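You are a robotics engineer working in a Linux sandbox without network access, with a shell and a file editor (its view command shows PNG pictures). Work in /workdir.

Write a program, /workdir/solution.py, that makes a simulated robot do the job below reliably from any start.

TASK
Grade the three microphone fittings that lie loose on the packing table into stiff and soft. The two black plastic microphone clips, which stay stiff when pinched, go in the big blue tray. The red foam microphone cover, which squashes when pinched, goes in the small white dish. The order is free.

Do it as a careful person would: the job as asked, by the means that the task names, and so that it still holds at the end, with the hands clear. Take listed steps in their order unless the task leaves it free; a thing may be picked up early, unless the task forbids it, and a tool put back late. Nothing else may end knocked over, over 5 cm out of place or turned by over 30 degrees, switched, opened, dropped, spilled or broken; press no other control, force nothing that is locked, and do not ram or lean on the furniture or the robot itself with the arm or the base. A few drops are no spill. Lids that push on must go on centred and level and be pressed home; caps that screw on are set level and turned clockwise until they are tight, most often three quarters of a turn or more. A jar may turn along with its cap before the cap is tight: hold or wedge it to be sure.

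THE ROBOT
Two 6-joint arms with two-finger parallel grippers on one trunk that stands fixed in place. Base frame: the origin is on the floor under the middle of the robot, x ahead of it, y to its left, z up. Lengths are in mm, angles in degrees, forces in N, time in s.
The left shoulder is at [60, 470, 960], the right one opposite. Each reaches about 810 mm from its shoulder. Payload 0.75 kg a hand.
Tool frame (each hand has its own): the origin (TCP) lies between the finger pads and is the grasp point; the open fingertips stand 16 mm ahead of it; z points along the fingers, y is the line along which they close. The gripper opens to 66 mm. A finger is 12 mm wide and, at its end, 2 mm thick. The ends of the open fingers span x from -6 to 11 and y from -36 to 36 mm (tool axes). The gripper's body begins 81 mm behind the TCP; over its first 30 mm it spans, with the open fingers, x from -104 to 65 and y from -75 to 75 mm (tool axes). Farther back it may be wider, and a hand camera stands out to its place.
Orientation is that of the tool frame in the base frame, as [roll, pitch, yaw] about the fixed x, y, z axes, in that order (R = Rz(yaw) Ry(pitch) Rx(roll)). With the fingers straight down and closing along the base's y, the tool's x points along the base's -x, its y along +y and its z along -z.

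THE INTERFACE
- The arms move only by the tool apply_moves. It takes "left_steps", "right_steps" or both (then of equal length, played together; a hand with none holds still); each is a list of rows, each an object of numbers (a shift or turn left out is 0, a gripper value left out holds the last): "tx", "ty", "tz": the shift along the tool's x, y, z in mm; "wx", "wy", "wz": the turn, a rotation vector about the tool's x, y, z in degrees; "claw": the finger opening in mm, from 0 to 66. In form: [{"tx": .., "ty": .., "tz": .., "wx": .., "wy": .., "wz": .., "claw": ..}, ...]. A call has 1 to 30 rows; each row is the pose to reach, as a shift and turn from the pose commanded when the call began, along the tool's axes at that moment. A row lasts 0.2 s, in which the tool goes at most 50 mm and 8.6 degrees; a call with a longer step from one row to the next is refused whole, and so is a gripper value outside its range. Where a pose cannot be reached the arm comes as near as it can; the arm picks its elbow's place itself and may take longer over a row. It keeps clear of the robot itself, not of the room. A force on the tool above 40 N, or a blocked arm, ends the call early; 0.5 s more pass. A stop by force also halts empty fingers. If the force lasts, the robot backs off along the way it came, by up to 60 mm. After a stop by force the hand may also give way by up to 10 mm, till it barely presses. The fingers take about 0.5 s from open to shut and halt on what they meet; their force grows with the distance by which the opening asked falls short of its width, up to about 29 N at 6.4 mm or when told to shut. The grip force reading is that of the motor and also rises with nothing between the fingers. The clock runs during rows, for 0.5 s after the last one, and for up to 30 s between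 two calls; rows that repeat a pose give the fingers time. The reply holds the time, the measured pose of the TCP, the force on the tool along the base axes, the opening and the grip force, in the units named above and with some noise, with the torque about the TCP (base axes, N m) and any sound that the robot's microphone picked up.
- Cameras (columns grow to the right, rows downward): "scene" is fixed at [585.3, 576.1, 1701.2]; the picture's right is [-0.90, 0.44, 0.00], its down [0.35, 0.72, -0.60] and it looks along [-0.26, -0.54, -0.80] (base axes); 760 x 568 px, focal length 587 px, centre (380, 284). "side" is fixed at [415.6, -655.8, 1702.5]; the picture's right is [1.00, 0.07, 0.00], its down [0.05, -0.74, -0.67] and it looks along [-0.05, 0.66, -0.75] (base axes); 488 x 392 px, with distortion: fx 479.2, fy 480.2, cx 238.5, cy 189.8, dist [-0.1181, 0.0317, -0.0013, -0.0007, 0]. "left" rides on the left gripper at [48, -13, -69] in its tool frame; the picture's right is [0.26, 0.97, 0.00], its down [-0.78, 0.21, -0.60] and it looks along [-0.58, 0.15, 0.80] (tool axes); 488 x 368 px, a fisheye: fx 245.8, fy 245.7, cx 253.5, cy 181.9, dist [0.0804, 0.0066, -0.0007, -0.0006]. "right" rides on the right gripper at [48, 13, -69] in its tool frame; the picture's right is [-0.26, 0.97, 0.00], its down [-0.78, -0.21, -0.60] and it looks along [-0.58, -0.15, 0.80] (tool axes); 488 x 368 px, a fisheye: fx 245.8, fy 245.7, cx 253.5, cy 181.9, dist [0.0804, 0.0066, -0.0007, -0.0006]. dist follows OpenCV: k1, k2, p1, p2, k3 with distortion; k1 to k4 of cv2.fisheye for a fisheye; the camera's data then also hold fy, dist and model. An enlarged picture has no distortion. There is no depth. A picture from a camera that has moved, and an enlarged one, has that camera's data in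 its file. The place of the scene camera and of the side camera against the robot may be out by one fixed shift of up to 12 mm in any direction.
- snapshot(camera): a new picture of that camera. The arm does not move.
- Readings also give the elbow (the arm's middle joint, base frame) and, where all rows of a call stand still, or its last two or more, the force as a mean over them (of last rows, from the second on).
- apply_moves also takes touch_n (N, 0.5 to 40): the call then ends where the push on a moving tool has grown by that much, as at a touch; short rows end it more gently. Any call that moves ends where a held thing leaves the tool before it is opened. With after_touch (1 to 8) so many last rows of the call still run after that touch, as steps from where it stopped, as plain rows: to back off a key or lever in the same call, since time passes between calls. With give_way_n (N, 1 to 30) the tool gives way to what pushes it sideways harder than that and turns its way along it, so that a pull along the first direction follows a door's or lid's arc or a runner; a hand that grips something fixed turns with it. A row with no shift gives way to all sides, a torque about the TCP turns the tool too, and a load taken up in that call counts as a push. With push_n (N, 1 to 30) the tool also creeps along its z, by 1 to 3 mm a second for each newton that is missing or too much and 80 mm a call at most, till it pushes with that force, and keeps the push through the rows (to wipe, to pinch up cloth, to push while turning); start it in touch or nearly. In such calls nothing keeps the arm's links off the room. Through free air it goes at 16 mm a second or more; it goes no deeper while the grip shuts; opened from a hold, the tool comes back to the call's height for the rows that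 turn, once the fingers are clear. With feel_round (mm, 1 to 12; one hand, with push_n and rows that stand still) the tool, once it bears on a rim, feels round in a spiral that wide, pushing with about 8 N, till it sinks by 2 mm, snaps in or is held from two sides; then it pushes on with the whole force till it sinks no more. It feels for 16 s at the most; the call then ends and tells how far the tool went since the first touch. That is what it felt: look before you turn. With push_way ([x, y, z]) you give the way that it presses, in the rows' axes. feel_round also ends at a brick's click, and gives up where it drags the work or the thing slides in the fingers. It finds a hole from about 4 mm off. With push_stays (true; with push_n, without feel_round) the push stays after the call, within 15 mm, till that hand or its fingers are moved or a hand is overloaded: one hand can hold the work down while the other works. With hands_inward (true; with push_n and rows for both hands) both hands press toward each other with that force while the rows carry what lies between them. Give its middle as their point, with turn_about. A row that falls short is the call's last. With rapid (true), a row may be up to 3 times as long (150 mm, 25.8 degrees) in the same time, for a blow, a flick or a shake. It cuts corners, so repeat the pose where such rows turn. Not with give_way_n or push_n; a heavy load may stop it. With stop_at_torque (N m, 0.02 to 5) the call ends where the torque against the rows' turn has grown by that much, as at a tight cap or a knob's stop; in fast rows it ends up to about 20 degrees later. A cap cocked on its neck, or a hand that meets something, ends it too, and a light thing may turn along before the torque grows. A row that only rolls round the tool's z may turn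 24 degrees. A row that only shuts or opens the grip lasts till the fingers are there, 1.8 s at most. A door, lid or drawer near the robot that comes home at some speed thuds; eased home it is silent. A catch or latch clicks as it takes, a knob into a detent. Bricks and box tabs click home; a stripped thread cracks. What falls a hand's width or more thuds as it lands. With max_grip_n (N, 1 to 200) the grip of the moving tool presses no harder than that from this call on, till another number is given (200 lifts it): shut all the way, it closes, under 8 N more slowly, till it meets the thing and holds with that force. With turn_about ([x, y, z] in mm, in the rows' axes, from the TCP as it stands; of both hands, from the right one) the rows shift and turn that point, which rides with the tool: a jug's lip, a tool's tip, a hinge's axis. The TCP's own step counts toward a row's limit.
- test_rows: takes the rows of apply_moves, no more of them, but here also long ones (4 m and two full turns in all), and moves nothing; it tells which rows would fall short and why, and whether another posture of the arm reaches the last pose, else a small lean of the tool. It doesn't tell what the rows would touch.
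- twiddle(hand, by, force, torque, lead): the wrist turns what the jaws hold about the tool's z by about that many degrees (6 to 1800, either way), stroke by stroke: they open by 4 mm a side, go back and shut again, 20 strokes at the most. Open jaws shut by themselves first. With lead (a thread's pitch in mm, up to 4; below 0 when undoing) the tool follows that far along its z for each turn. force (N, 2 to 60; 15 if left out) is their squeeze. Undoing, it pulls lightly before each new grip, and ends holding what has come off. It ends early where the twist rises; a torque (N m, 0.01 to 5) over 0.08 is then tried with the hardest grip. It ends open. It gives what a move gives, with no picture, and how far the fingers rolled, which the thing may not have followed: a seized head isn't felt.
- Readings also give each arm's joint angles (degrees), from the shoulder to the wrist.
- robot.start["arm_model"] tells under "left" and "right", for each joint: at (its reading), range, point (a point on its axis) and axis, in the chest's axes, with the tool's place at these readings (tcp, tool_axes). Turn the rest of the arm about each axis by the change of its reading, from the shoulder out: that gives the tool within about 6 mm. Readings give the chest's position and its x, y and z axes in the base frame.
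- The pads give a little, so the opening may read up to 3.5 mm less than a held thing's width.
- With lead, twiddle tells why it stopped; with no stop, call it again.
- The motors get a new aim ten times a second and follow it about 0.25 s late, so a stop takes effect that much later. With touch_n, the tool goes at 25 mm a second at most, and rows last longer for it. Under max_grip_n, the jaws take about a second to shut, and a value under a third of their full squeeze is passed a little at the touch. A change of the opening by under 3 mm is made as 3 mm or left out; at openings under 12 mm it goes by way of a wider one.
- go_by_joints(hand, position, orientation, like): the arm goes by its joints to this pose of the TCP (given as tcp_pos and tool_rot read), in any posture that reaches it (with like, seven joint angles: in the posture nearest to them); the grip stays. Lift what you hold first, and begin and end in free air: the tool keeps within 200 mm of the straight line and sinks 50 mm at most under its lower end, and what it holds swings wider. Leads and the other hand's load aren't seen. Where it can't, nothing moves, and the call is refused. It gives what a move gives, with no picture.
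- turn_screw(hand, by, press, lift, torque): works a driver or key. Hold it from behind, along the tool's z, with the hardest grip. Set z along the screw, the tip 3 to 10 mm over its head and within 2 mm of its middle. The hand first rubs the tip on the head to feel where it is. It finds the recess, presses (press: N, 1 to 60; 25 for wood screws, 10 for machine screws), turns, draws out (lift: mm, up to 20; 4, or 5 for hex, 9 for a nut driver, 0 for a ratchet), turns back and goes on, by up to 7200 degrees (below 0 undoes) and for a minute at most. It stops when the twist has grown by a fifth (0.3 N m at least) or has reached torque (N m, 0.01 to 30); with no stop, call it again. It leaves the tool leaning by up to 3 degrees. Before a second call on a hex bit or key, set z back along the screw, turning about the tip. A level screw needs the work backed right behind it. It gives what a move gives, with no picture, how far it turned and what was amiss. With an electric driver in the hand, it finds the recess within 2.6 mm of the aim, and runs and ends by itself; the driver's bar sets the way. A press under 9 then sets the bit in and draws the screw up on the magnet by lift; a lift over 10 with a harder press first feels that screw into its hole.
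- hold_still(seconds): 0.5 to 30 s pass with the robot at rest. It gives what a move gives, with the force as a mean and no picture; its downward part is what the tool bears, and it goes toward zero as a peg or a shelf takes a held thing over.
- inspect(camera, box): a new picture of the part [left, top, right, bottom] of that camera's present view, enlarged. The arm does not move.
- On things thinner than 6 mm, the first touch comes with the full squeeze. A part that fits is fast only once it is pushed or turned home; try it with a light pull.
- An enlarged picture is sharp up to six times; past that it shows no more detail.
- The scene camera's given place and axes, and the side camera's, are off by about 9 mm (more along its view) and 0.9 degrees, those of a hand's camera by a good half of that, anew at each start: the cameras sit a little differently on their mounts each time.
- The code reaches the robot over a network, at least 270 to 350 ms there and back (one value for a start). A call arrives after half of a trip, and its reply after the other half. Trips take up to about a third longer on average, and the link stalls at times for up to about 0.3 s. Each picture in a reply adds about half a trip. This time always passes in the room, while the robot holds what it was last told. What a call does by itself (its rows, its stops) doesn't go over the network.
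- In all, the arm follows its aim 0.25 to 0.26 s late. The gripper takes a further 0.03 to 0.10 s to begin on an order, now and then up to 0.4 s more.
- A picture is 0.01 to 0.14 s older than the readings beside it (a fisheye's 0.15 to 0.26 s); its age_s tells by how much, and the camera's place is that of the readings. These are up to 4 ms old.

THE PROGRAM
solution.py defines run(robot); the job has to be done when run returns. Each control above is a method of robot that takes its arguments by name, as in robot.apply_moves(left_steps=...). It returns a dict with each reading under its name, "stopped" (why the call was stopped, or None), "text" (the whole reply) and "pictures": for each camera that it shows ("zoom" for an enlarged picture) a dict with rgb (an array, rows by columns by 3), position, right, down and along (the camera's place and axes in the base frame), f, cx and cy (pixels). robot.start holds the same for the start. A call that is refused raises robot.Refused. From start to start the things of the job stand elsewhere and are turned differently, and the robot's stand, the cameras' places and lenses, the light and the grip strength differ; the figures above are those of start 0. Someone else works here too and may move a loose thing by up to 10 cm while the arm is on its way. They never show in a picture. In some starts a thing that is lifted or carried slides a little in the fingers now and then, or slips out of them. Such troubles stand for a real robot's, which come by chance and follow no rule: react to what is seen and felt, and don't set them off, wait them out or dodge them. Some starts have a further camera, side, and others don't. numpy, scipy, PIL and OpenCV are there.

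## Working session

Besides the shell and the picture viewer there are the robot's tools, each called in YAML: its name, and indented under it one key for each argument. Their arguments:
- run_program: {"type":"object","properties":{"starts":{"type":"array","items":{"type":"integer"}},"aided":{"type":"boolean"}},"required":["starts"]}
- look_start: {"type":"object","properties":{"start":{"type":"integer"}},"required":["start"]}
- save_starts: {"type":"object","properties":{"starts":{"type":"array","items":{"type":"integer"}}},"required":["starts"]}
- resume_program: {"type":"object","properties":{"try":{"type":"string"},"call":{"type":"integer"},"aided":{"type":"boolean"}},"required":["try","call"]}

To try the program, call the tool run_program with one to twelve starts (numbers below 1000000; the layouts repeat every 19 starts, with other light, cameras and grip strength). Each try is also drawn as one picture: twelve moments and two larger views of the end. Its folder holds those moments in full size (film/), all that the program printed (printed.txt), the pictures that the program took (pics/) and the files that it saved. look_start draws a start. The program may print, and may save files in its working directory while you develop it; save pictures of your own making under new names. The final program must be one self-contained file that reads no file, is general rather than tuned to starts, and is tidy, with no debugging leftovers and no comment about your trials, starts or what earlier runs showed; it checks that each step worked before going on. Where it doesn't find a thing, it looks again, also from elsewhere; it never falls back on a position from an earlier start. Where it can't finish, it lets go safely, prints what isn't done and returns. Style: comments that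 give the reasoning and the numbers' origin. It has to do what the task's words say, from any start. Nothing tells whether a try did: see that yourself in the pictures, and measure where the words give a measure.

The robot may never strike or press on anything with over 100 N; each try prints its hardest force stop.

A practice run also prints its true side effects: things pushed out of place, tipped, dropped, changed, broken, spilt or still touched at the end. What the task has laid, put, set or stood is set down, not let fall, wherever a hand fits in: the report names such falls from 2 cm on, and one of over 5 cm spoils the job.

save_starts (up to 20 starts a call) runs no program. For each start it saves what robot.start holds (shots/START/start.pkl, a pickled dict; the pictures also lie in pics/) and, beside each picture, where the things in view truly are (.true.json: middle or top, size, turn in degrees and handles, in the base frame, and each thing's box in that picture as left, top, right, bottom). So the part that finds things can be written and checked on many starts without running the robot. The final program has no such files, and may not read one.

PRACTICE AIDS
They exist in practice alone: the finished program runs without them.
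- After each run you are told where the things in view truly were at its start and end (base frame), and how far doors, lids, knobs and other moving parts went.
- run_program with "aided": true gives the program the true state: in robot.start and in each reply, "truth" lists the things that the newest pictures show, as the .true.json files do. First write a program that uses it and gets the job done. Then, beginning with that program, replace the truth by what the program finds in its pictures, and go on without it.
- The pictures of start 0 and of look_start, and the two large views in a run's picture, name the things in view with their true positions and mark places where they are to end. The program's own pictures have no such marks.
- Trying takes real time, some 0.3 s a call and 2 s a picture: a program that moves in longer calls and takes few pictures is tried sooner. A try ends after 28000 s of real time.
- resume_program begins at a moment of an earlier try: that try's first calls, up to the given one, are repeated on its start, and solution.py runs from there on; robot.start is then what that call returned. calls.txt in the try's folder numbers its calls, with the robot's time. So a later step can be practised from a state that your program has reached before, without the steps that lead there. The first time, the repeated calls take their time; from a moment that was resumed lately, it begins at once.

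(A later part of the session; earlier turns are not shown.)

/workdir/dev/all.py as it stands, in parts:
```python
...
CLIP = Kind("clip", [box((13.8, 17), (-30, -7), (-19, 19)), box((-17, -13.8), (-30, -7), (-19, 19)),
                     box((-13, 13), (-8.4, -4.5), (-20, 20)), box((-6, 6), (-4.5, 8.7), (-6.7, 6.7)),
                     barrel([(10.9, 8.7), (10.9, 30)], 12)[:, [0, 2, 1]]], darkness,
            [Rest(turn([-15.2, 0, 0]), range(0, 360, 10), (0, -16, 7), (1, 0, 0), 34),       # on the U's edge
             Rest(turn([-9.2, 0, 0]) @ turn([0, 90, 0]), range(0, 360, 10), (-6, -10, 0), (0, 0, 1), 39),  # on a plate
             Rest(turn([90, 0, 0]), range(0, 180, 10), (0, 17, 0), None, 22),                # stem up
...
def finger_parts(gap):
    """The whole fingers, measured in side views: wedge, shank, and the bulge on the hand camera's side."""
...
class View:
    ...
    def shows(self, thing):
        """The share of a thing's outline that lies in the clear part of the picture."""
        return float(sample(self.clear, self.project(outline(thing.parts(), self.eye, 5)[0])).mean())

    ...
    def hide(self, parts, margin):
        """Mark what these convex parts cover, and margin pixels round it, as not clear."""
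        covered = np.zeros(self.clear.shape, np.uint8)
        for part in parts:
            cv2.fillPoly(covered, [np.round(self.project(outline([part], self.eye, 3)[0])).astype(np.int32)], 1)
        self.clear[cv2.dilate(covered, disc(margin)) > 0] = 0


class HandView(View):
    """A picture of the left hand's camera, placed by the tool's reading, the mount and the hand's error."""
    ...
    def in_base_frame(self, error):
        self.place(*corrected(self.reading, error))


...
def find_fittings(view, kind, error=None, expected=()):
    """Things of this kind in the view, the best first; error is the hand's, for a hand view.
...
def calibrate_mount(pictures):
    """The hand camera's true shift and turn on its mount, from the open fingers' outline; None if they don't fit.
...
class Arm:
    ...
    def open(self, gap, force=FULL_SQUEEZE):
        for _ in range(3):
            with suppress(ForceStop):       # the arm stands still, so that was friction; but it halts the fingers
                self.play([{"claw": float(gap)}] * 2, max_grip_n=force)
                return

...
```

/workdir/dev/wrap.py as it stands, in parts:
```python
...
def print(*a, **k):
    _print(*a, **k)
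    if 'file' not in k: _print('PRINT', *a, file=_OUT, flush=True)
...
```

View /tmp/a.png

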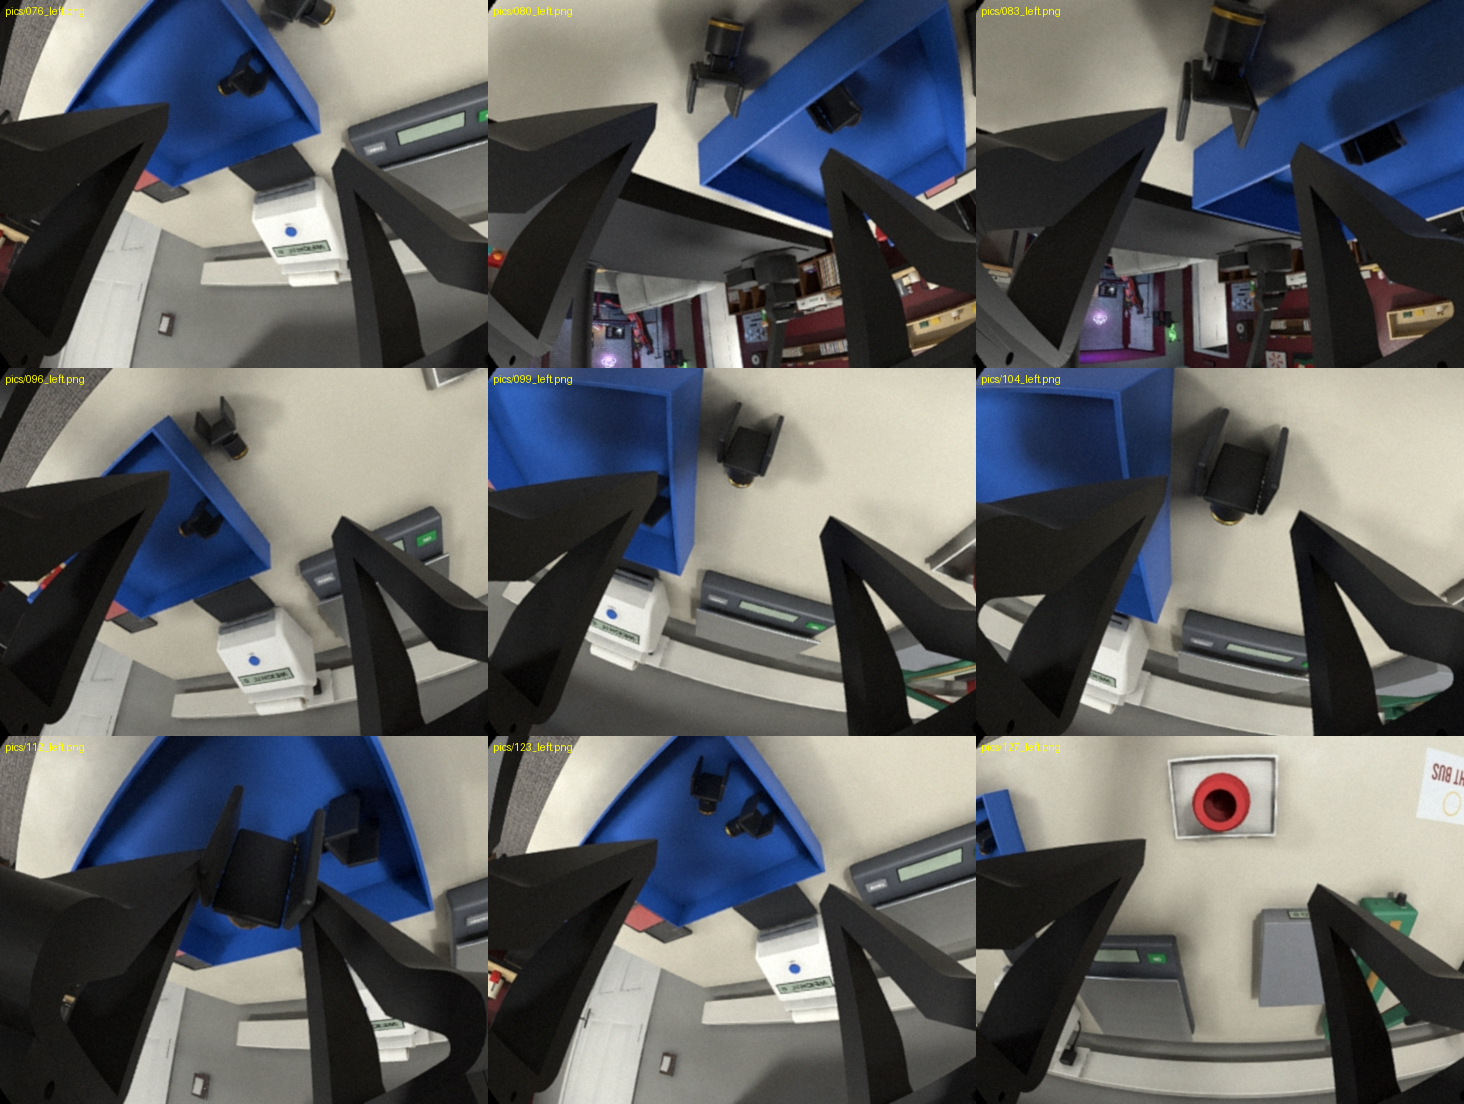

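View /tmp/b.png

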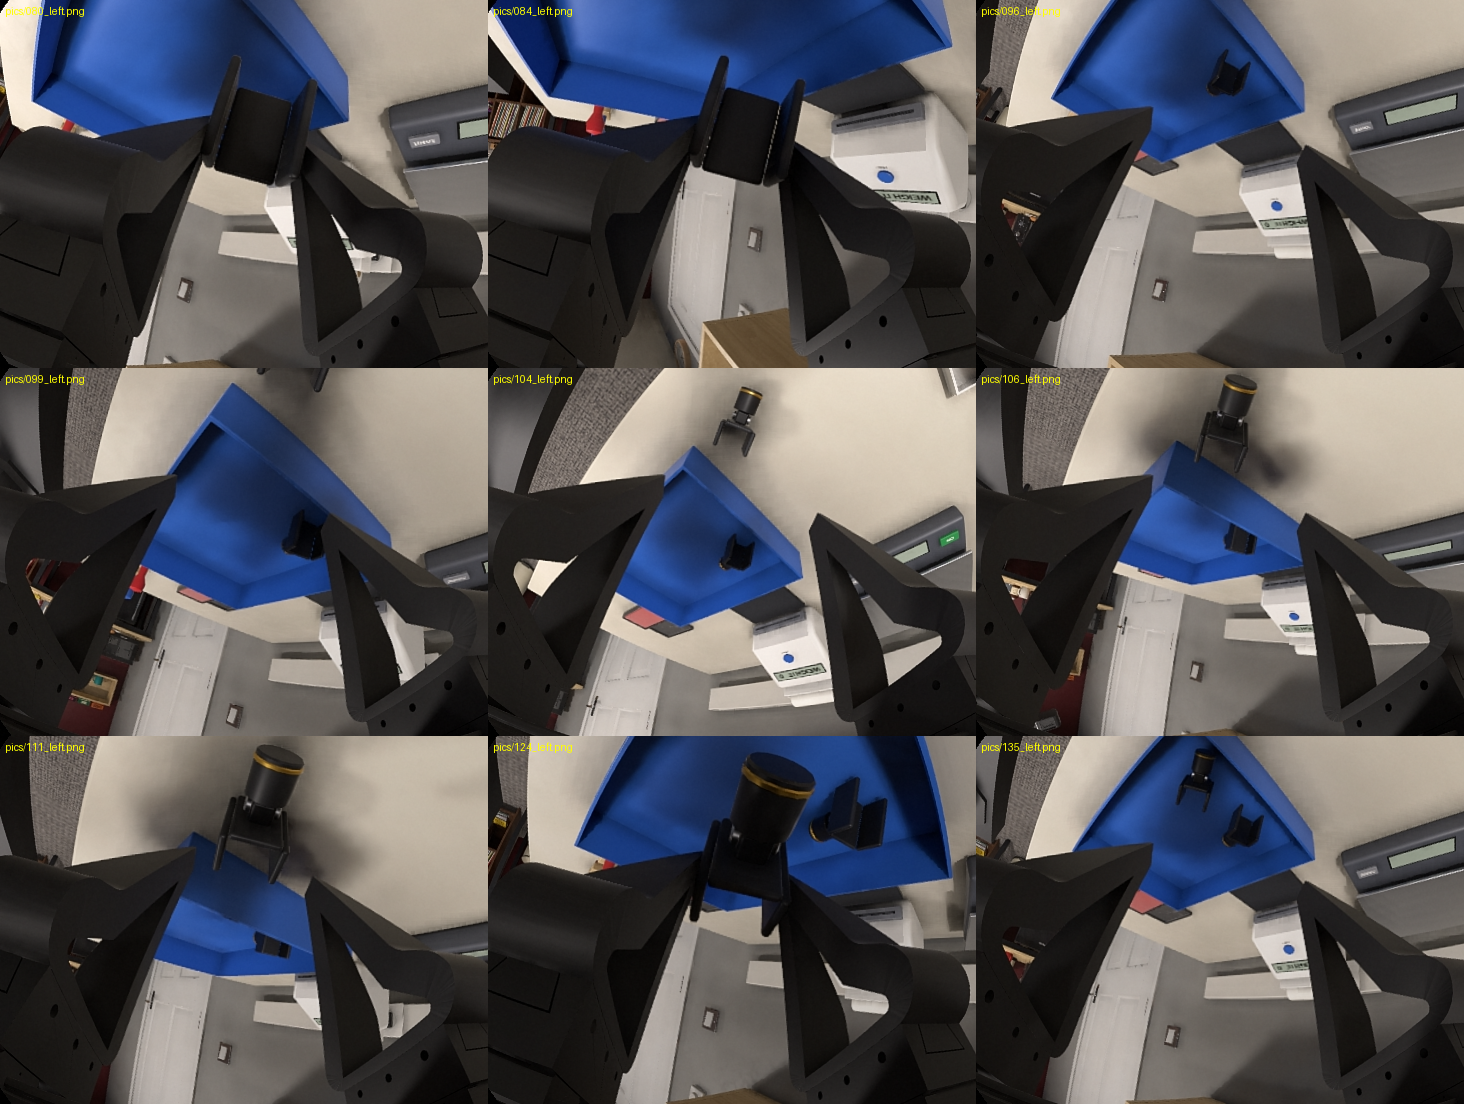

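```bash
cd /workdir/dev; cat dbg9.py; ls ../runs/029_start815666/pics/*left.png | xargs -n1 basename | tr '\n' ' '
```

```text
import pickle,sys
exec(open('all.py').read())
run_,i=sys.argv[1],int(sys.argv[2])
L=pickle.load(open(f'../runs/{run_}/looks.pkl','rb'))[i]
v=HandView(L['pic'],L['mount']);v.hide(finger_parts(L['gap']),3);err=L['error'];v.in_base_frame(err)
K={'clip':CLIP,'foam cover':FOAM}
known=[Thing(K[k[0]],K[k[0]].rests[k[1]],*k[2:5]) for k in L['known'] if k and k[0] in K]
d=lambda t:([r is t.rest for r in t.kind.rests].index(True),t.middle[:2].round().tolist(),round(float(t.yaw)),round(float(t.score),2),round(v.slant(t)))
_m=measure
def measure(view,thing,*a):
    r=_m(view,thing,*a);print('  match',d(thing),'-> fit',d(r[0]),r[1].round(1));return r
exp=[t for t in known if t.kind is CLIP]
print('eye',v.eye.round(),[d(t) for t in exp])
sh=Sheet(v,TABLE+np.vstack(CLIP.parts).max(0).mean(),1.25);ev=sh.evidence(CLIP)
print('expected match',[d(sh.match(ev,t,15,5)) for t in exp if v.shows(t)>.5])
print([d(t) for t in find_fittings(v,CLIP,err,exp)])
cv2.imwrite('/tmp/a.png',np.hstack([sh.rgb[...,::-1],np.dstack([127+127*ev]*3)]).astype(np.uint8)[200:520])
000_left.png 008_left.png 011_left.png 015_left.png 018_left.png 023_left.png 026_left.png 036_left.png 048_left.png 052_left.png 056_left.png 060_left.png 064_left.png 076_left.png 080_left.png 084_left.png 096_left.png 099_left.png 104_left.png 106_left.png 111_left.png 124_left.png 135_left.png 139_left.png 
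```

```bash
cd /workdir/dev; cat > where.py <<'E'
import sys,glob,json
exec(open('all.py').read())
from PIL import Image
run_=sys.argv[1]
def load(f):
    j=json.load(open(f[:-4]+'.json')); j['rgb']=np.array(Image.open(f).convert('RGB'))
    for k in ('position','right','down','along'): j[k]=np.array(j[k])
    return j
fs=sorted(glob.glob(f'../runs/{run_}/pics/*left.png'))
mount=calibrate_mount([load(f) for f in fs[:2]])
for f in fs[1:]:
    if len(sys.argv)>2 and f.split('/')[-1][:3] not in sys.argv[2:]: continue
    v=HandView(load(f),mount); v.hide(finger_parts(66),3); e=np.array([0,3.,-2]); v.in_base_frame(e)
    print(f[-12:],[(t.middle[:2].round().tolist(),round(float(t.yaw)),round(float(t.score),2),round(float(v.shows(t)),2)) for t in find_fittings(v,CLIP,e,[])])
E
python3 where.py 029_start815666 008 011 048 052 099 104 106
```

```text
008_left.png [([519.0, 59.0], 307, 0.77, 1.0)]
011_left.png [([383.0, 90.0], 22, 0.71, 0.79)]
048_left.png []
052_left.png [([386.0, 88.0], 24, 0.73, 1.0)]
099_left.png [([516.0, -87.0], 198, 0.73, 0.69)]
104_left.png [([532.0, -80.0], 200, 0.81, 1.0), ([383.0, 59.0], 28, 0.76, 1.0)]
106_left.png [([375.0, 46.0], 25, 0.72, 1.0)]
```

```bash
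cd /workdir; sed -n 1,330p solution.py
```

```text
"""Grade three microphone fittings: the two stiff clips go in the blue tray, the soft foam cover in the white dish.

The fixed cameras tell roughly where things are. The left hand's camera, calibrated on its own fingers and on
the level tray, then measures each thing by laying its known outline on the picture. The left arm does all the
carrying, since the fittings lie on its side; it leans the tool where it would not reach otherwise.
Lengths are in mm, angles in degrees, forces in N. Poses are in the base frame unless a comment says otherwise.
"""
from collections import namedtuple
from contextlib import suppress
from itertools import product

import cv2
import numpy as np
from scipy.ndimage import map_coordinates, maximum_filter
from scipy.optimize import least_squares
from scipy.spatial.transform import Rotation

TABLE = 860.0                       # height of the table top; each look corrects the hand's height against it
FLOOR = 3.0                         # thickness of the tray's and the dish's floor
SHOULDER = np.array([60.0, 470.0, 960.0])   # the left one
FARTHEST = 740.0                    # from there to a thing, seen from above, with the tool leaning by 45 degrees
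UP = np.array([0.0, 0.0, 1.0])
DOWNWARD = np.diag([-1.0, 1.0, -1.0])   # the tool with its fingers straight down, closing along y


# ---------------------------------------------------------------- geometry

Pose = namedtuple("Pose", "tcp axes")


def turn(vector):
    return Rotation.from_rotvec(vector, degrees=True).as_matrix()


def turn_vector(matrix):
    return Rotation.from_matrix(matrix).as_rotvec(degrees=True)


def wrap(angle):
    return (angle + 180) % 360 - 180


def norm(v):
    return np.linalg.norm(v, axis=-1)


def unit(v):
    return v / (norm(v)[..., None] + 1e-9)


def within_reach(points):
    return norm((points - SHOULDER)[..., :2]) < FARTHEST


def box(x, y, z):
    return np.array(list(product(x, y, z)), float)


def barrel(profile, sides=20):
    """Corners of a round body about z, from (radius, z) pairs."""
    angles = np.arange(sides) * 2 * np.pi / sides
    return np.array([[r * np.cos(a), r * np.sin(a), z] for r, z in profile for a in angles])


def box_distance(beyond):
    """Signed distance from a box, given how far the points lie beyond its faces along each axis."""
    return norm(np.maximum(beyond, 0)) + np.minimum(beyond.max(-1), 0)


# ---------------------------------------------------------------- the things

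def redness(rgb):
    return (rgb[..., 0] - rgb[..., 1]) / (rgb[..., 0] + rgb[..., 1] + 20)


def blueness(rgb):
    return (rgb[..., 2] - rgb[..., 0]) / (rgb[..., 2] + rgb[..., 0] + 20)


def yellowness(rgb):
    return (np.minimum(rgb[..., 0], 1.3 * rgb[..., 1]) - rgb[..., 2]) / (rgb[..., 0] + rgb[..., 2] + 20)


def lightness(rgb):
    """Low on black plastic and on the clip's brass ring, which reflect little blue; high on table, tray and foam."""
    return np.maximum(rgb[..., 2], rgb[..., 0] - rgb[..., 1])


def darkness(rgb):
    """The root makes the step from black plastic to a shadow count more than that from shadow to light."""
    return -np.sqrt(lightness(rgb) / 255)


# One way in which a thing can rest: its turn, the yaws that look different, where the pads go (own frame),
# the own axis along which they close (None: any level one) and the width there.
Rest = namedtuple("Rest", "turn yaws hold closing width")
# A kind of thing: convex parts about its middle, the colour measure that rises on it, and its ways to rest.
Kind = namedtuple("Kind", "name parts colour rests")

# All sizes are measured in enlarged pictures of the things.
# A clip is a U of three plates, a hinge block and a round stem; its y runs from the U to the stem.
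CLIP = Kind("clip", [box((13.8, 17), (-30, -7), (-19, 19)), box((-17, -13.8), (-30, -7), (-19, 19)),
                     box((-13, 13), (-8.4, -4.5), (-20, 20)), box((-6, 6), (-4.5, 8.7), (-6.7, 6.7)),
                     barrel([(10.9, 8.7), (10.9, 30)], 12)[:, [0, 2, 1]]], darkness,
            [Rest(turn([-15.2, 0, 0]), range(0, 360, 10), (0, -16, 7), (1, 0, 0), 34),       # on the U's edge
             Rest(turn([-9.2, 0, 0]) @ turn([0, 90, 0]), range(0, 360, 10), (-6, -10, 0), (0, 0, 1), 39),  # on a plate
             Rest(turn([90, 0, 0]), range(0, 180, 10), (0, 17, 0), None, 22),                # stem up
             Rest(turn([-90, 0, 0]), range(0, 180, 10), (0, -15, 0), (1, 0, 0), 34)])        # stem down
RING = (0.0, 28.0, 0.0)             # middle of the brass ring at the stem's end
# The cover is a barrel, 65 wide and 70 long, with its opening at +z.
FOAM = Kind("foam cover", [barrel([(18.2, -35), (26, -27), (29.5, -19), (31.8, -11), (32.5, -4), (32.2, 5),
                                   (31, 15), (28.3, 25), (24.6, 35)])], redness,
            [Rest(np.eye(3), [0], (0, 0, 21), None, 60),                                     # standing
             Rest(turn([0, 90, 0]), range(0, 360, 15), (-17, 0, 0), (0, 1, 0), 58)])         # lying
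TRAY = Kind("blue tray", [box((-140, 140), (-110, 110), (-25, 25))], blueness,
            [Rest(np.eye(3), range(0, 180, 5), None, None, None)])
DISH = Kind("white dish", [box((-65, 65), (-50, 50), (-7, 7))], darkness,
            [Rest(np.eye(3), np.arange(0, 180, 2.5), None, None, None)])
DISH_MOUTH = box((-62, 62), (-47, 47), (6.9, 7))    # from above, the shaded inner walls end here at the bright rim
WALL = 3.0                          # thickness of the tray's and the dish's walls


class Thing:
    """A thing that rests on the table at (x, y), turned by yaw. Its score tells how well it fitted a picture."""

    def __init__(self, kind, rest, x, y, yaw, score=0.0):
        self.kind, self.rest, self.yaw, self.score = kind, rest, yaw, score
        self.corners = np.vstack(kind.parts)
        self.axes = turn(yaw * UP) @ rest.turn
        self.middle = np.array([x, y, TABLE - (self.corners @ self.axes[2]).min()])

    def moved(self, dx, dy, dyaw=0.0, score=0.0):
        return Thing(self.kind, self.rest, self.middle[0] + dx, self.middle[1] + dy, self.yaw + dyaw, score)

    def to_base(self, points):
        return np.asarray(points, float) @ self.axes.T + self.middle

    def to_own(self, points):
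        return (points - self.middle) @ self.axes

    def parts(self):
        return [self.to_base(part) for part in self.kind.parts]

    def points(self):
        return self.to_base(self.corners)

    def apart(self, other):
        return norm((self.middle - other.middle)[:2])

    def inside_by(self, points):
        """For a tray or dish: how far the points lie inside its walls, seen from above."""
        return -box_distance((np.abs(self.to_own(points)) - self.corners.max(0) + WALL)[..., :2])

    def wall_distance(self, points):
        """For a tray or dish: how far the points are from its walls."""
        across = np.abs(self.inside_by(points) + WALL / 2) - WALL / 2
        return box_distance(np.stack([across, points[..., 2] - self.points()[:, 2].max()], -1))

    def distance(self, points):
        """How far the points are from the solid box or cylinder round this thing."""
        own, half = np.abs(self.to_own(points)), self.corners.max(0)
        if self.kind is FOAM:
            own, half = np.stack([norm(own[..., :2]), own[..., 2]], -1), half[1:]
        return box_distance(own - half)


# ---------------------------------------------------------------- the gripper (tool frame)

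PAD = np.array([2.5, 0.0, 10.0])    # middle of the patch near the fingertips that does the holding
FULL_GAP = 66.0


def finger_pair(gap, sections):
    """Corners of both fingers, from cross-sections (z, x span, y span beyond half the gap)."""
    finger = np.vstack([box(x, np.add(y, gap / 2), [z]) for z, x, y in sections])
    return [finger, finger * [1, -1, 1]]


def finger_tips(gap):
    """The last 40 mm of the fingers are clean wedges, measured in the hand camera's pictures."""
    return finger_pair(gap, [(16.6, (-2.4, 7.4), (0.1, 1.6)), (-24, (-17, 15.8), (4.1, 19.1))])


def finger_parts(gap):
    """The whole fingers, measured in side views: wedge, shank, and the bulge on the hand camera's side."""
    return (finger_tips(gap)
            + finger_pair(gap, [(-24, (-17, 16), (4, 19)), (-38, (-23, 19), (5, 26)), (-55, (-29, 19), (5, 27)),
                                (-80, (-22, 20), (5, 27))])
            + finger_pair(gap, [(-33, (0, 16), (4, 25)), (-41, (0, 26), (4, 27)), (-50, (0, 29), (4, 27)),
                                (-58, (0, 26), (4, 27)), (-80, (0, 21), (4, 27))]))


# Points on the gripper's body that can meet something: the rail, the hand camera and the box opposite.
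BODY = np.vstack([box((-20, 20), np.linspace(-76, 76, 9), [-72]), box((42, 58), (-26, -13, 0), [-69]),
                  box([66], (-26, -13, 0), [-80]), box((-105, -80), (-26, 0, 26), [-96])])


def finger_points(gap):
    """And those on the fingers: along the wedges' edges, and the shanks' corners."""
    edges = [np.linspace(part[:4], part[4:], 7).reshape(-1, 3) for part in finger_tips(gap)]
    return np.vstack(edges + [part[part[:, 2] > -60] for part in finger_parts(gap)[2:]])


# ---------------------------------------------------------------- cameras

# The true hand is some millimetres and up to 6 degrees off its reading. Its error is kept as three numbers: how
# much higher it is, and its tilt about x and y. The rest needs no estimate, as things are measured from the hand.
# A fitting's size in the picture tells the height; only the large tray tells the tilt.
DOUBT_BY_FITTING = (5.0, 0.1, 0.1)
DOUBT_BY_TRAY = (5.0, 2.0, 2.0)


def corrected(pose, error):
    return Pose(pose.tcp + error[0] * UP, turn([*error[1:], 0]) @ pose.axes)


class View:
    """A picture with the place and axes (right, down, along as columns) of its camera."""

    def __init__(self, picture):
        self.rgb = picture["rgb"].astype(np.float32)
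        self.eye = np.array(picture["position"], float)
        self.axes = Rotation.from_matrix(np.c_[picture["right"], picture["down"], picture["along"]]).as_matrix()
        self.focal = np.array([picture["f"], picture.get("fy", picture["f"])])
        self.centre = np.array([picture["cx"], picture["cy"]]) - 0.5    # array indices count from a pixel's middle
        self.fisheye = picture.get("model") == "fisheye"
        self.dist = picture.get("dist")
        self.clear = np.ones(self.rgb.shape[:2], np.float32)            # 1 where the picture shows the room

    def project(self, points):
        x, y, z = np.moveaxis((points - self.eye) @ self.axes, -1, 0)
        if self.fisheye:
            radius = np.hypot(x, y) + 1e-9
            angle = np.minimum(np.arctan2(radius, z), 1.7)              # the lens model folds back farther out
            scale = angle * np.polyval([*self.dist[::-1], 1], angle ** 2) / radius
            x, y = x * scale, y * scale
        else:
            x, y = x / np.maximum(z, 1), y / np.maximum(z, 1)
            if self.dist is not None:
                k1, k2, p1, p2, k3 = self.dist
                r2 = np.minimum(x * x + y * y, 1)
                gain = np.polyval([k3, k2, k1, 1], r2)
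                x, y = (x * gain + 2 * p1 * x * y + p2 * (r2 + 2 * x * x),
                        y * gain + 2 * p2 * x * y + p1 * (r2 + 2 * y * y))
        return np.stack([x, y], -1) * self.focal + self.centre

    def shows(self, thing):
        """The share of a thing's outline that lies in the clear part of the picture."""
        return float(sample(self.clear, self.project(outline(thing.parts(), self.eye, 5)[0])).mean())

    def slant(self, thing):
        """How far from straight above the thing is seen."""
        return np.degrees(np.arccos(unit(self.eye - thing.middle)[2]))

    def hide(self, parts, margin):
        """Mark what these convex parts cover, and margin pixels round it, as not clear."""
        covered = np.zeros(self.clear.shape, np.uint8)
        for part in parts:
            cv2.fillPoly(covered, [np.round(self.project(outline([part], self.eye, 3)[0])).astype(np.int32)], 1)
        self.clear[cv2.dilate(covered, disc(margin)) > 0] = 0


class HandView(View):
    """A picture of the left hand's camera, placed by the tool's reading, the mount and the hand's error."""

    # Where the camera is said to sit in the tool frame; the given camera data are the tool's reading times this.
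    SAID_EYE = np.array([47.5, -12.7, -68.4])
    SAID_AXES = Rotation.from_matrix([[0.2559, -0.7757, -0.5769], [0.9667, 0.2053, 0.1528],
                                      [0.0, -0.5968, 0.8024]]).as_matrix()
    LENS_CIRCLE = 285               # px; the picture's corners beyond it are black

    def __init__(self, picture, mount):
        """mount: the camera's true shift and turn from where it is said to sit. It starts in the tool frame."""
        super().__init__(picture)
        axes = self.axes @ self.SAID_AXES.T
        self.reading = Pose(self.eye - axes @ self.SAID_EYE, axes)
        rows, columns = np.indices(self.clear.shape)
        self.clear[np.hypot(columns - self.centre[0], rows - self.centre[1]) > self.LENS_CIRCLE] = 0
        self.mount = mount
        self.in_tool_frame()

    def place(self, tcp, axes):
        self.eye = tcp + axes @ (self.SAID_EYE + self.mount[:3])
        self.axes = axes @ turn(self.mount[3:]) @ self.SAID_AXES

    def in_tool_frame(self):
        self.place(np.zeros(3), np.eye(3))

    def in_base_frame(self, error):
        self.place(*corrected(self.reading, error))


def disc(radius):
    return cv2.getStructuringElement(cv2.MORPH_ELLIPSE, (2 * int(radius) + 1,) * 2)


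def sample(image, pixels, outside=0.0):
    return map_coordinates(image, [pixels[..., 1], pixels[..., 0]], order=1, cval=outside)


def ramp(value, low, high):
    return np.clip((value - low) / (high - low), 0, 1)


# ---------------------------------------------------------------- finding things

class Sheet:
    """A view laid out on a level plane, so that a thing has about its true size wherever it is."""

    def __init__(self, view, height, step, near=None):
        """It spans the table as far as the left arm reaches, or 20 cm round where a thing was."""
        self.view, self.height, self.step = view, height, step
        self.low, high = ((240, -420), (780, 600)) if near is None else near.middle[:2] + [[-200], [200]]
        x, y = np.meshgrid(*[np.arange(a, b, step) for a, b in zip(self.low, high)])
        self.points = np.stack([x, y, np.full_like(x, height)], -1)
        pixels = view.project(self.points).astype(np.float32)
        self.rgb = cv2.remap(view.rgb, pixels, None, cv2.INTER_LINEAR, borderMode=cv2.BORDER_REPLICATE)
        self.clear = cv2.remap(view.clear, pixels, None, cv2.INTER_LINEAR)
        # 1 within a ring's radius of brass, which reads 0.3 and more in yellowness; the table reads under 0.18.
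        self.brass = cv2.dilate(cv2.blur(ramp(yellowness(self.rgb), 0.2, 0.3), (2, 2)), disc(11 / step))

    def to_base(self, cell):
        return self.low + self.step * np.asarray(cell, float)

    def to_cells(self, points):
        """Where the lines of sight through these points cross the sheet."""
        eye = self.view.eye
        crossing = eye + (points - eye) * (self.height - eye[2]) / (points[..., 2:] - eye[2])
        return (crossing[..., :2] - self.low) / self.step
```

```bash
cd /workdir; sed -n 330,640p solution.py
```

```text
    def evidence(self, kind):
        """+1 where the colour is that of the kind, -1 where it is not, 0 where nothing is seen.

        Foam reads 0.5 and more in redness, the tray 0.25 (in a glint) and more in blueness, the table under
        0.15 in both. A clip is under 0.4 as light as the ground round it, even in the gripper's shadow; that
        ground is what is left when all dark patches narrower than 60 mm are filled in.
        """
        red, blue = redness(self.rgb), blueness(self.rgb)
        if kind is CLIP:
            light = cv2.convertScaleAbs(lightness(self.rgb))
            ground = cv2.morphologyEx(light, cv2.MORPH_CLOSE, disc(30 / self.step))
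            like = ramp(light / (ground + 1.0), 0.62, 0.38) * ramp(np.maximum(red, blue), 0.4, 0.26)
        else:
            like = ramp(red, 0.22, 0.38) if kind is FOAM else ramp(blue, 0.1, 0.22)
        return ((2 * like - 1) * self.clear).astype(np.float32)

    def match(self, evidence, thing, reach, band):
        """Slide the thing's silhouette by up to reach; it scores 1 if it is all its colour and a band round it none."""
        if unit(self.view.eye - thing.points())[:, 2].min() < 0.1:      # lines of sight so level never meet the sheet
            return thing.moved(0, 0)
        outlines = [cv2.convexHull(self.to_cells(part).astype(np.float32))[:, 0] for part in thing.parts()]
        border, slide = int(band / self.step) + 1, int(reach / self.step)
        corner = np.floor(np.vstack(outlines).min(0)).astype(int) - border
        size = np.ceil(np.vstack(outlines).max(0)).astype(int) + border + 1 - corner
        inside = np.zeros(size[::-1], np.uint8)
        for polygon in outlines:
            cv2.fillConvexPoly(inside, np.round((polygon - corner) * 16).astype(np.int32), 255, cv2.LINE_AA, 4)
        inside = (inside > 200).astype(np.uint8)
        around = cv2.dilate(inside, disc(border - 1)) - inside
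        weights = (inside / inside.sum() - around / around.sum()).astype(np.float32) / 2
        shift = np.c_[np.eye(2), slide - corner]
        patch = cv2.warpAffine(evidence, shift, tuple(size + 2 * slide), flags=cv2.INTER_NEAREST)
        scores = cv2.matchTemplate(patch, weights, cv2.TM_CCORR)
        if thing.kind is CLIP:      # its shadow can be as dark as it is; the ring then tells where the stem lies
            shift[:, 2] = slide - self.to_cells(thing.to_base(RING))
            scores += 0.25 * cv2.warpAffine(self.brass, shift, scores.shape)
        _, score, _, cell = cv2.minMaxLoc(scores)
        return thing.moved(*(np.array(cell) - slide) * self.step, score=score)


def find_fittings(view, kind, error=None, expected=()):
    """Things of this kind in the view, the best first; error is the hand's, for a hand view.

    Each blob of the right colour and size is tried with the silhouette of every rest and yaw. The likeliest few,
    and the expected things as they last lay, are then laid on the picture's edges. The score is the mean of both fits.
    """
    size = np.vstack(kind.parts).max(0).mean()      # about the radius of the blob it makes
    sheet = Sheet(view, TABLE + size, 1.25)
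    evidence = sheet.evidence(kind)
    blobs = (cv2.GaussianBlur(evidence, (0, 0), 0.5 * size / sheet.step)
             - cv2.GaussianBlur(evidence, (0, 0), 1.3 * size / sheet.step))
    steep = unit(view.eye - sheet.points)[..., 2] > np.cos(np.radians(65))      # any flatter, one rest mimics another
    peaks = np.argwhere((blobs == maximum_filter(blobs, int(2 * size / sheet.step))) & (blobs > 0.25) & steep)
    likely = [sheet.match(evidence, thing, 15, 5) for thing in expected if view.shows(thing) > 0.5]
    for row, column in sorted(peaks, key=lambda cell: -blobs[tuple(cell)])[:8]:
        x, y = sheet.to_base((column, row))
        tries = [sheet.match(evidence, Thing(kind, rest, x, y, yaw), 20, 5) for rest in kind.rests for yaw in rest.yaws]
        likely += distinct(tries, lambda a, b: a.rest is b.rest and abs(wrap(a.yaw - b.yaw)) < 60)[:5]
    found = []
    for thing in likely:
        if thing.score > 0.45:
            fitted, _ = measure(view, thing, error, DOUBT_BY_FITTING)
            unusual = 0.1 * (thing.rest is not kind.rests[0])       # a shadow in a clip's U can mimic another rest
            found.append(fitted.moved(0, 0, score=(thing.score + fitted.score) / 2 - unusual))
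    return distinct([thing for thing in found if thing.score > 0.5],     # one thing on each line of sight
                    lambda a, b: norm(np.cross(a.middle - b.middle, unit(b.middle - view.eye))) < 1.2 * size)


def distinct(things, alike):
    """The things, best first, without those that are like a better one."""
    kept = []
    for thing in sorted(things, key=lambda thing: -thing.score):
        if not any(alike(thing, other) for other in kept):
            kept.append(thing)
    return kept


def find_tray(view, near=None):
    """The tray: the largest blue patch, or the best match within 13 cm and 20 degrees of where it was."""
    sheet = Sheet(view, TABLE + 25, 4.0)
    evidence = sheet.evidence(TRAY)
    if near is None:
        _, _, _, cell = cv2.minMaxLoc(cv2.GaussianBlur(evidence, (0, 0), 60 / sheet.step))
        guesses = [Thing(TRAY, TRAY.rests[0], *sheet.to_base(cell), yaw) for yaw in TRAY.rests[0].yaws]
    else:
        guesses = [near.moved(0, 0, yaw) for yaw in range(-20, 21, 4)]
    tray = max((sheet.match(evidence, guess, 130, 16) for guess in guesses), key=lambda thing: thing.score)
    return tray if tray.score > 0.3 else None


def find_dish(view, near=None, credit=0.0):
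    """The dish: a bright, plain floor inside a rim that shows as a bright line on all four sides.

    Its colour is no help, as the table can be just as white in strong light. What foam or fingers hide of it
    does not count, up to half of each side; the rest is given the credit, where a clear line scores 1.
    """
    sheet = Sheet(view, TABLE + 14, 1.5, near)
    light = cv2.GaussianBlur(sheet.rgb.min(-1), (0, 0), 0.6)
    light /= np.percentile(light, 75) + 1                   # the bare table, which fills most of the sheet
    seen = cv2.erode(sheet.clear * within_reach(sheet.points) * (redness(sheet.rgb) < 0.25), disc(2))
    pale = cv2.erode(ramp(light, 0.35, 0.6), disc(1)) * seen
    long, short = (np.vstack(DISH.parts).max(0)[:2] - WALL / 2) / sheet.step
    span = int(np.hypot(*light.shape))
    best = None
    for yaw in DISH.rests[0].yaws:
        spin = cv2.getRotationMatrix2D((light.shape[1] / 2, light.shape[0] / 2), yaw, 1)
        spin[:, 2] += (span - np.array(light.shape[::-1])) / 2
        image, counts, usable = (cv2.warpAffine(layer, spin, (span, span)) for layer in (light, seen, pale))

        def mean(layer, size):
            share = cv2.blur(counts, size)
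            return (cv2.blur(layer, size) + credit * np.maximum(0.5 - share, 0)) / np.maximum(share, 0.5)

        sides, lines = [], 0
        for axis, offset, length in ((1, long, short), (0, short, long)):
            ridge = 2 * image - np.roll(image, 2, axis) - np.roll(image, -2, axis)
            line = ramp(ridge, 0.02, 0.2) * usable
            along = mean(line, (2, int(1.8 * length)) if axis else (int(1.8 * length), 2))
            sides += [np.roll(along, int(round(way * offset)), axis) for way in (-1, 1)]
            lines = lines + line
        floor = mean(usable * (1 - np.minimum(3 * lines, 1)), (int(1.7 * long), int(1.6 * short)))
        _, score, _, cell = cv2.minMaxLoc(np.sqrt(np.sqrt(np.abs(np.prod(sides, axis=0)))) * floor)
        if best is None or score > best.score:
            x, y = sheet.to_base(cv2.invertAffineTransform(spin) @ [cell[0] - 0.5, cell[1] - 0.5, 1])
            best = Thing(DISH, DISH.rests[0], x, y, yaw, score=score)
    return best if best.score > 0.2 else None


# ---------------------------------------------------------------- measuring things

def outline(parts, eye, spacing):
    """Points along the silhouette of some convex parts as seen from eye, and its direction at each."""
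    ahead = np.vstack(parts).mean(0) - eye
    across = unit(np.cross(ahead, [0.3, 0.5, 0.8]))
    frame = np.c_[across, np.cross(unit(ahead), across), ahead / norm(ahead) ** 2]

    def flat(points):               # in mm at the parts' distance
        seen = (points - eye) @ frame
        return seen[:, :2] / seen[:, 2:]

    hulls = [part[cv2.convexHull(flat(part).astype(np.float32), returnPoints=False)[:, 0]] for part in parts]
    points, directions = [], []
    for hull in hulls:
        edges = np.roll(hull, -1, 0) - hull
        counts = np.maximum(1, np.round(norm(edges) / spacing)).astype(int)
        edge = np.repeat(np.arange(len(hull)), counts)
        on = hull[edge] + edges[edge] * np.concatenate([(np.arange(n) + 0.5) / n for n in counts])[:, None]
        free = np.ones(len(on), bool)
        for other in hulls:
            if other is not hull:   # drop what lies within another part, or within 0.7 mm of it
                corners = flat(other)
                sides, reach = unit(np.roll(corners, -1, 0) - corners), flat(on)[:, None] - corners
                free &= (sides[:, 0] * reach[..., 1] - sides[:, 1] * reach[..., 0]).min(1) < -0.7
        points.append(on[free])
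        directions.append(unit(edges[edge][free]))
    return np.vstack(points), np.vstack(directions)


def pixels_and_normals(view, points, directions):
    pixels = view.project(points)
    tangents = unit(view.project(points + 0.1 * directions) - pixels)
    return pixels, np.c_[tangents[:, 1], -tangents[:, 0]]       # the normals point outward


def find_edges(view, colour, points, directions, reach):
    """Search up to reach pixels across an outline for where the colour measure drops outward.

    Gives the pixels found, the normals, which points are in clear view, and which of those have an edge.
    """
    pixels, normals = pixels_and_normals(view, points, directions)
    offsets = np.arange(-reach - 1.5, reach + 1.6, 0.5)
    profile = sample(colour, pixels[:, None] + normals[:, None] * offsets[:, None], np.nan)
    drops, offsets = np.nan_to_num(profile[:, :-6] - profile[:, 6:]), offsets[3:-3]     # over 3 px, the blur
    best = np.argmax(drops * (1 - 0.3 * (offsets / reach) ** 2), 1)
    drop = drops[np.arange(len(best)), best]
    weights = np.maximum(drops - 0.6 * drop[:, None], 0) * (np.abs(offsets - offsets[best][:, None]) <= 3)
    found = pixels + normals * ((weights * offsets).sum(1) / (weights.sum(1) + 1e-9))[:, None]
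    visible = (sample(view.clear, pixels) > 0.9) & (sample(view.clear, found) > 0.9)
    return found, normals, visible, visible & (drop > 0.09)


def fit_outline(view, parts, colour, spacing, arrange, spread, reaches):
    """Find the parameters, each within about its spread of 0, that lay a body's outline on its edges.

    arrange(parameters) places the view and gives the body's axes and middle. The search narrows through reaches.
    Returns the parameters and the share of the visible outline that ends within 1.5 px of an edge.
    """
    scaled = np.zeros(len(spread))
    for reach in reaches:
        axes, middle = arrange(scaled * spread)
        points, directions = outline(parts, (view.eye - middle) @ axes, spacing)
        found, normals, visible, good = find_edges(view, colour, points @ axes.T + middle, directions @ axes.T, reach)

        def misses(scaled):
            axes, middle = arrange(scaled * spread)
            return ((view.project(points @ axes.T + middle) - found) * normals).sum(1)[good]

        def residuals(scaled):      # a Cauchy loss lets wrong edges (shadows, neighbours) fade out
            width, miss = max(1.0, reach / 4), misses(scaled)
            return np.r_[0.5 * np.sign(miss) * np.sqrt(np.log1p((miss / width) ** 2)), scaled]

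        scaled = least_squares(residuals, scaled, method="lm", max_nfev=12 * len(spread)).x
    return scaled * spread, (np.abs(misses(scaled)) < 1.5).sum() / max(visible.sum(), 1)


def measure(view, thing, error=None, doubt=None):
    """Refine where a thing stands; for a hand view also the hand's error, each part within about its doubt.

    Returns the thing, with its score now the share of its visible outline that fits, and the error.
    """
    def arrange(values):
        if error is not None:
            view.in_base_frame(error + values[3:])
        return turn(values[2] * UP) @ thing.axes, thing.middle + [*values[:2], 0]

    spread = np.r_[15.0, 15.0, 15.0, [] if error is None else doubt]
    parts = [DISH_MOUTH] if thing.kind is DISH else thing.kind.parts
    large = thing.kind is TRAY or thing.kind is DISH
    spacing, reaches = (4.0, (24, 16, 10, 6, 4, 3)) if large else (1.5, (9, 7, 5, 3, 3))
    values, share = fit_outline(view, parts, thing.kind.colour(view.rgb), spacing, arrange, spread, reaches)
    arrange(np.zeros(len(spread)))
    return thing.moved(*values[:3], score=share), None if error is None else error + values[3:]


def calibrate_mount(pictures):
    """The hand camera's true shift and turn on its mount, from the open fingers' outline; None if they don't fit.

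    The fingers stay put in the picture while the table moves, so the brightest of several pictures shows them clean.
    The mount is off by up to about 10 mm and half a degree, enough to miss a fitting.
    """
    view = HandView({**pictures[0], "rgb": np.max([picture["rgb"] for picture in pictures], axis=0)}, np.zeros(6))
    dark, tips = darkness(view.rgb), finger_tips(FULL_GAP)
    points, directions = outline(tips, view.eye, 1.5)
    points, directions = points[points[:, 2] > -18], directions[points[:, 2] > -18]
    _, normals = pixels_and_normals(view, points, directions)
    shifts = box(*[np.arange(-16, 17, 2)] * 3)
    pixels = view.project(points - shifts[:, None])
    contrast = (sample(dark, pixels - 3 * normals) - sample(dark, pixels + 3 * normals)).mean(1)
    rough = np.r_[shifts[contrast.argmax()], 0, 0, 0]

    def arrange(values):
        view.mount = rough + values
        view.in_tool_frame()
        return np.eye(3), np.zeros(3)

    arrange(np.zeros(6))
    view.hide(finger_parts(FULL_GAP)[2:], 8)        # where the wedges join the shanks there is no edge
    values, share = fit_outline(view, tips, dark, 0.7, arrange, np.repeat([4.0, 0.4], 3), (6, 4, 3))
    return rough + values if share > 0.7 else None


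# ---------------------------------------------------------------- the arms

WRIST = 200.0                       # from the TCP back to the wrist's centre, by the arm model
# The wrist can be 606 from the shoulder. But the straighter the elbow, the larger the force that its friction
# reads as: from about 580 on that can pass 40 N and stop a move. So the arm goes so far only to take or leave a thing.
REACH, EASY_REACH = 590.0, 572.0
TWIST_LIMIT = 130.0                 # the wrist rolls by 175 either way, and leaning sideways uses up some of it
LEAN_LIMIT = 70.0                   # from upright; beyond it the wrist would hang as low as the things on the table
FULL_SQUEEZE = 200                  # lifts the limit on the grip, which then gives its 29 N
BRISK, CARRYING, SLOW = 35.0, 20.0, 8.0     # mm in a row of 0.2 s


class Mishap(Exception):
    """A step did not work out; the job takes stock and goes on from there."""


class ForceStop(Mishap):
    """The robot ended a move, as its force reading passed the limit."""


def azimuth(point):
    return np.degrees(np.arctan2(point[1] - SHOULDER[1], point[0] - SHOULDER[0]))


def leaned(axes, point, angle):
    """The tool at a point, turned so that its fingers point that much farther away from the shoulder."""
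    return turn(angle * unit(np.cross(point - SHOULDER, UP))) @ axes


def leans_too_far(axes):
    return -axes[2, 2] < np.cos(np.radians(LEAN_LIMIT))


def upright(point, twist=0.0):
    """Fingers straight down; without twist the wrist's roll is in its middle and the camera faces outward."""
    return turn((azimuth(point) + twist) * UP) @ DOWNWARD


def backed(pose, distance):
    return Pose(pose.tcp - distance * pose.axes[:, 2], pose.axes)


def raised(pose, height):
    return Pose(np.r_[pose.tcp[:2], max(pose.tcp[2], height)], pose.axes)


def angle_between(axes, other):
    return norm(turn_vector(axes @ other.T))


def difference(pose, other):
    """Millimetres or degrees, whichever is more: a degree moves the gripper's near parts by about a millimetre."""
    return max(norm(pose.tcp - other.tcp), angle_between(pose.axes, other.axes))


def to_numbers(pose):
    """TCP, lean and spin. Between two such sets the wrist never rolls through its stop."""
    fingers = pose.axes[:, 2]
    lean = unit(np.cross(fingers, UP)) * np.degrees(np.arccos(np.clip(-fingers[2], -1, 1)))
```

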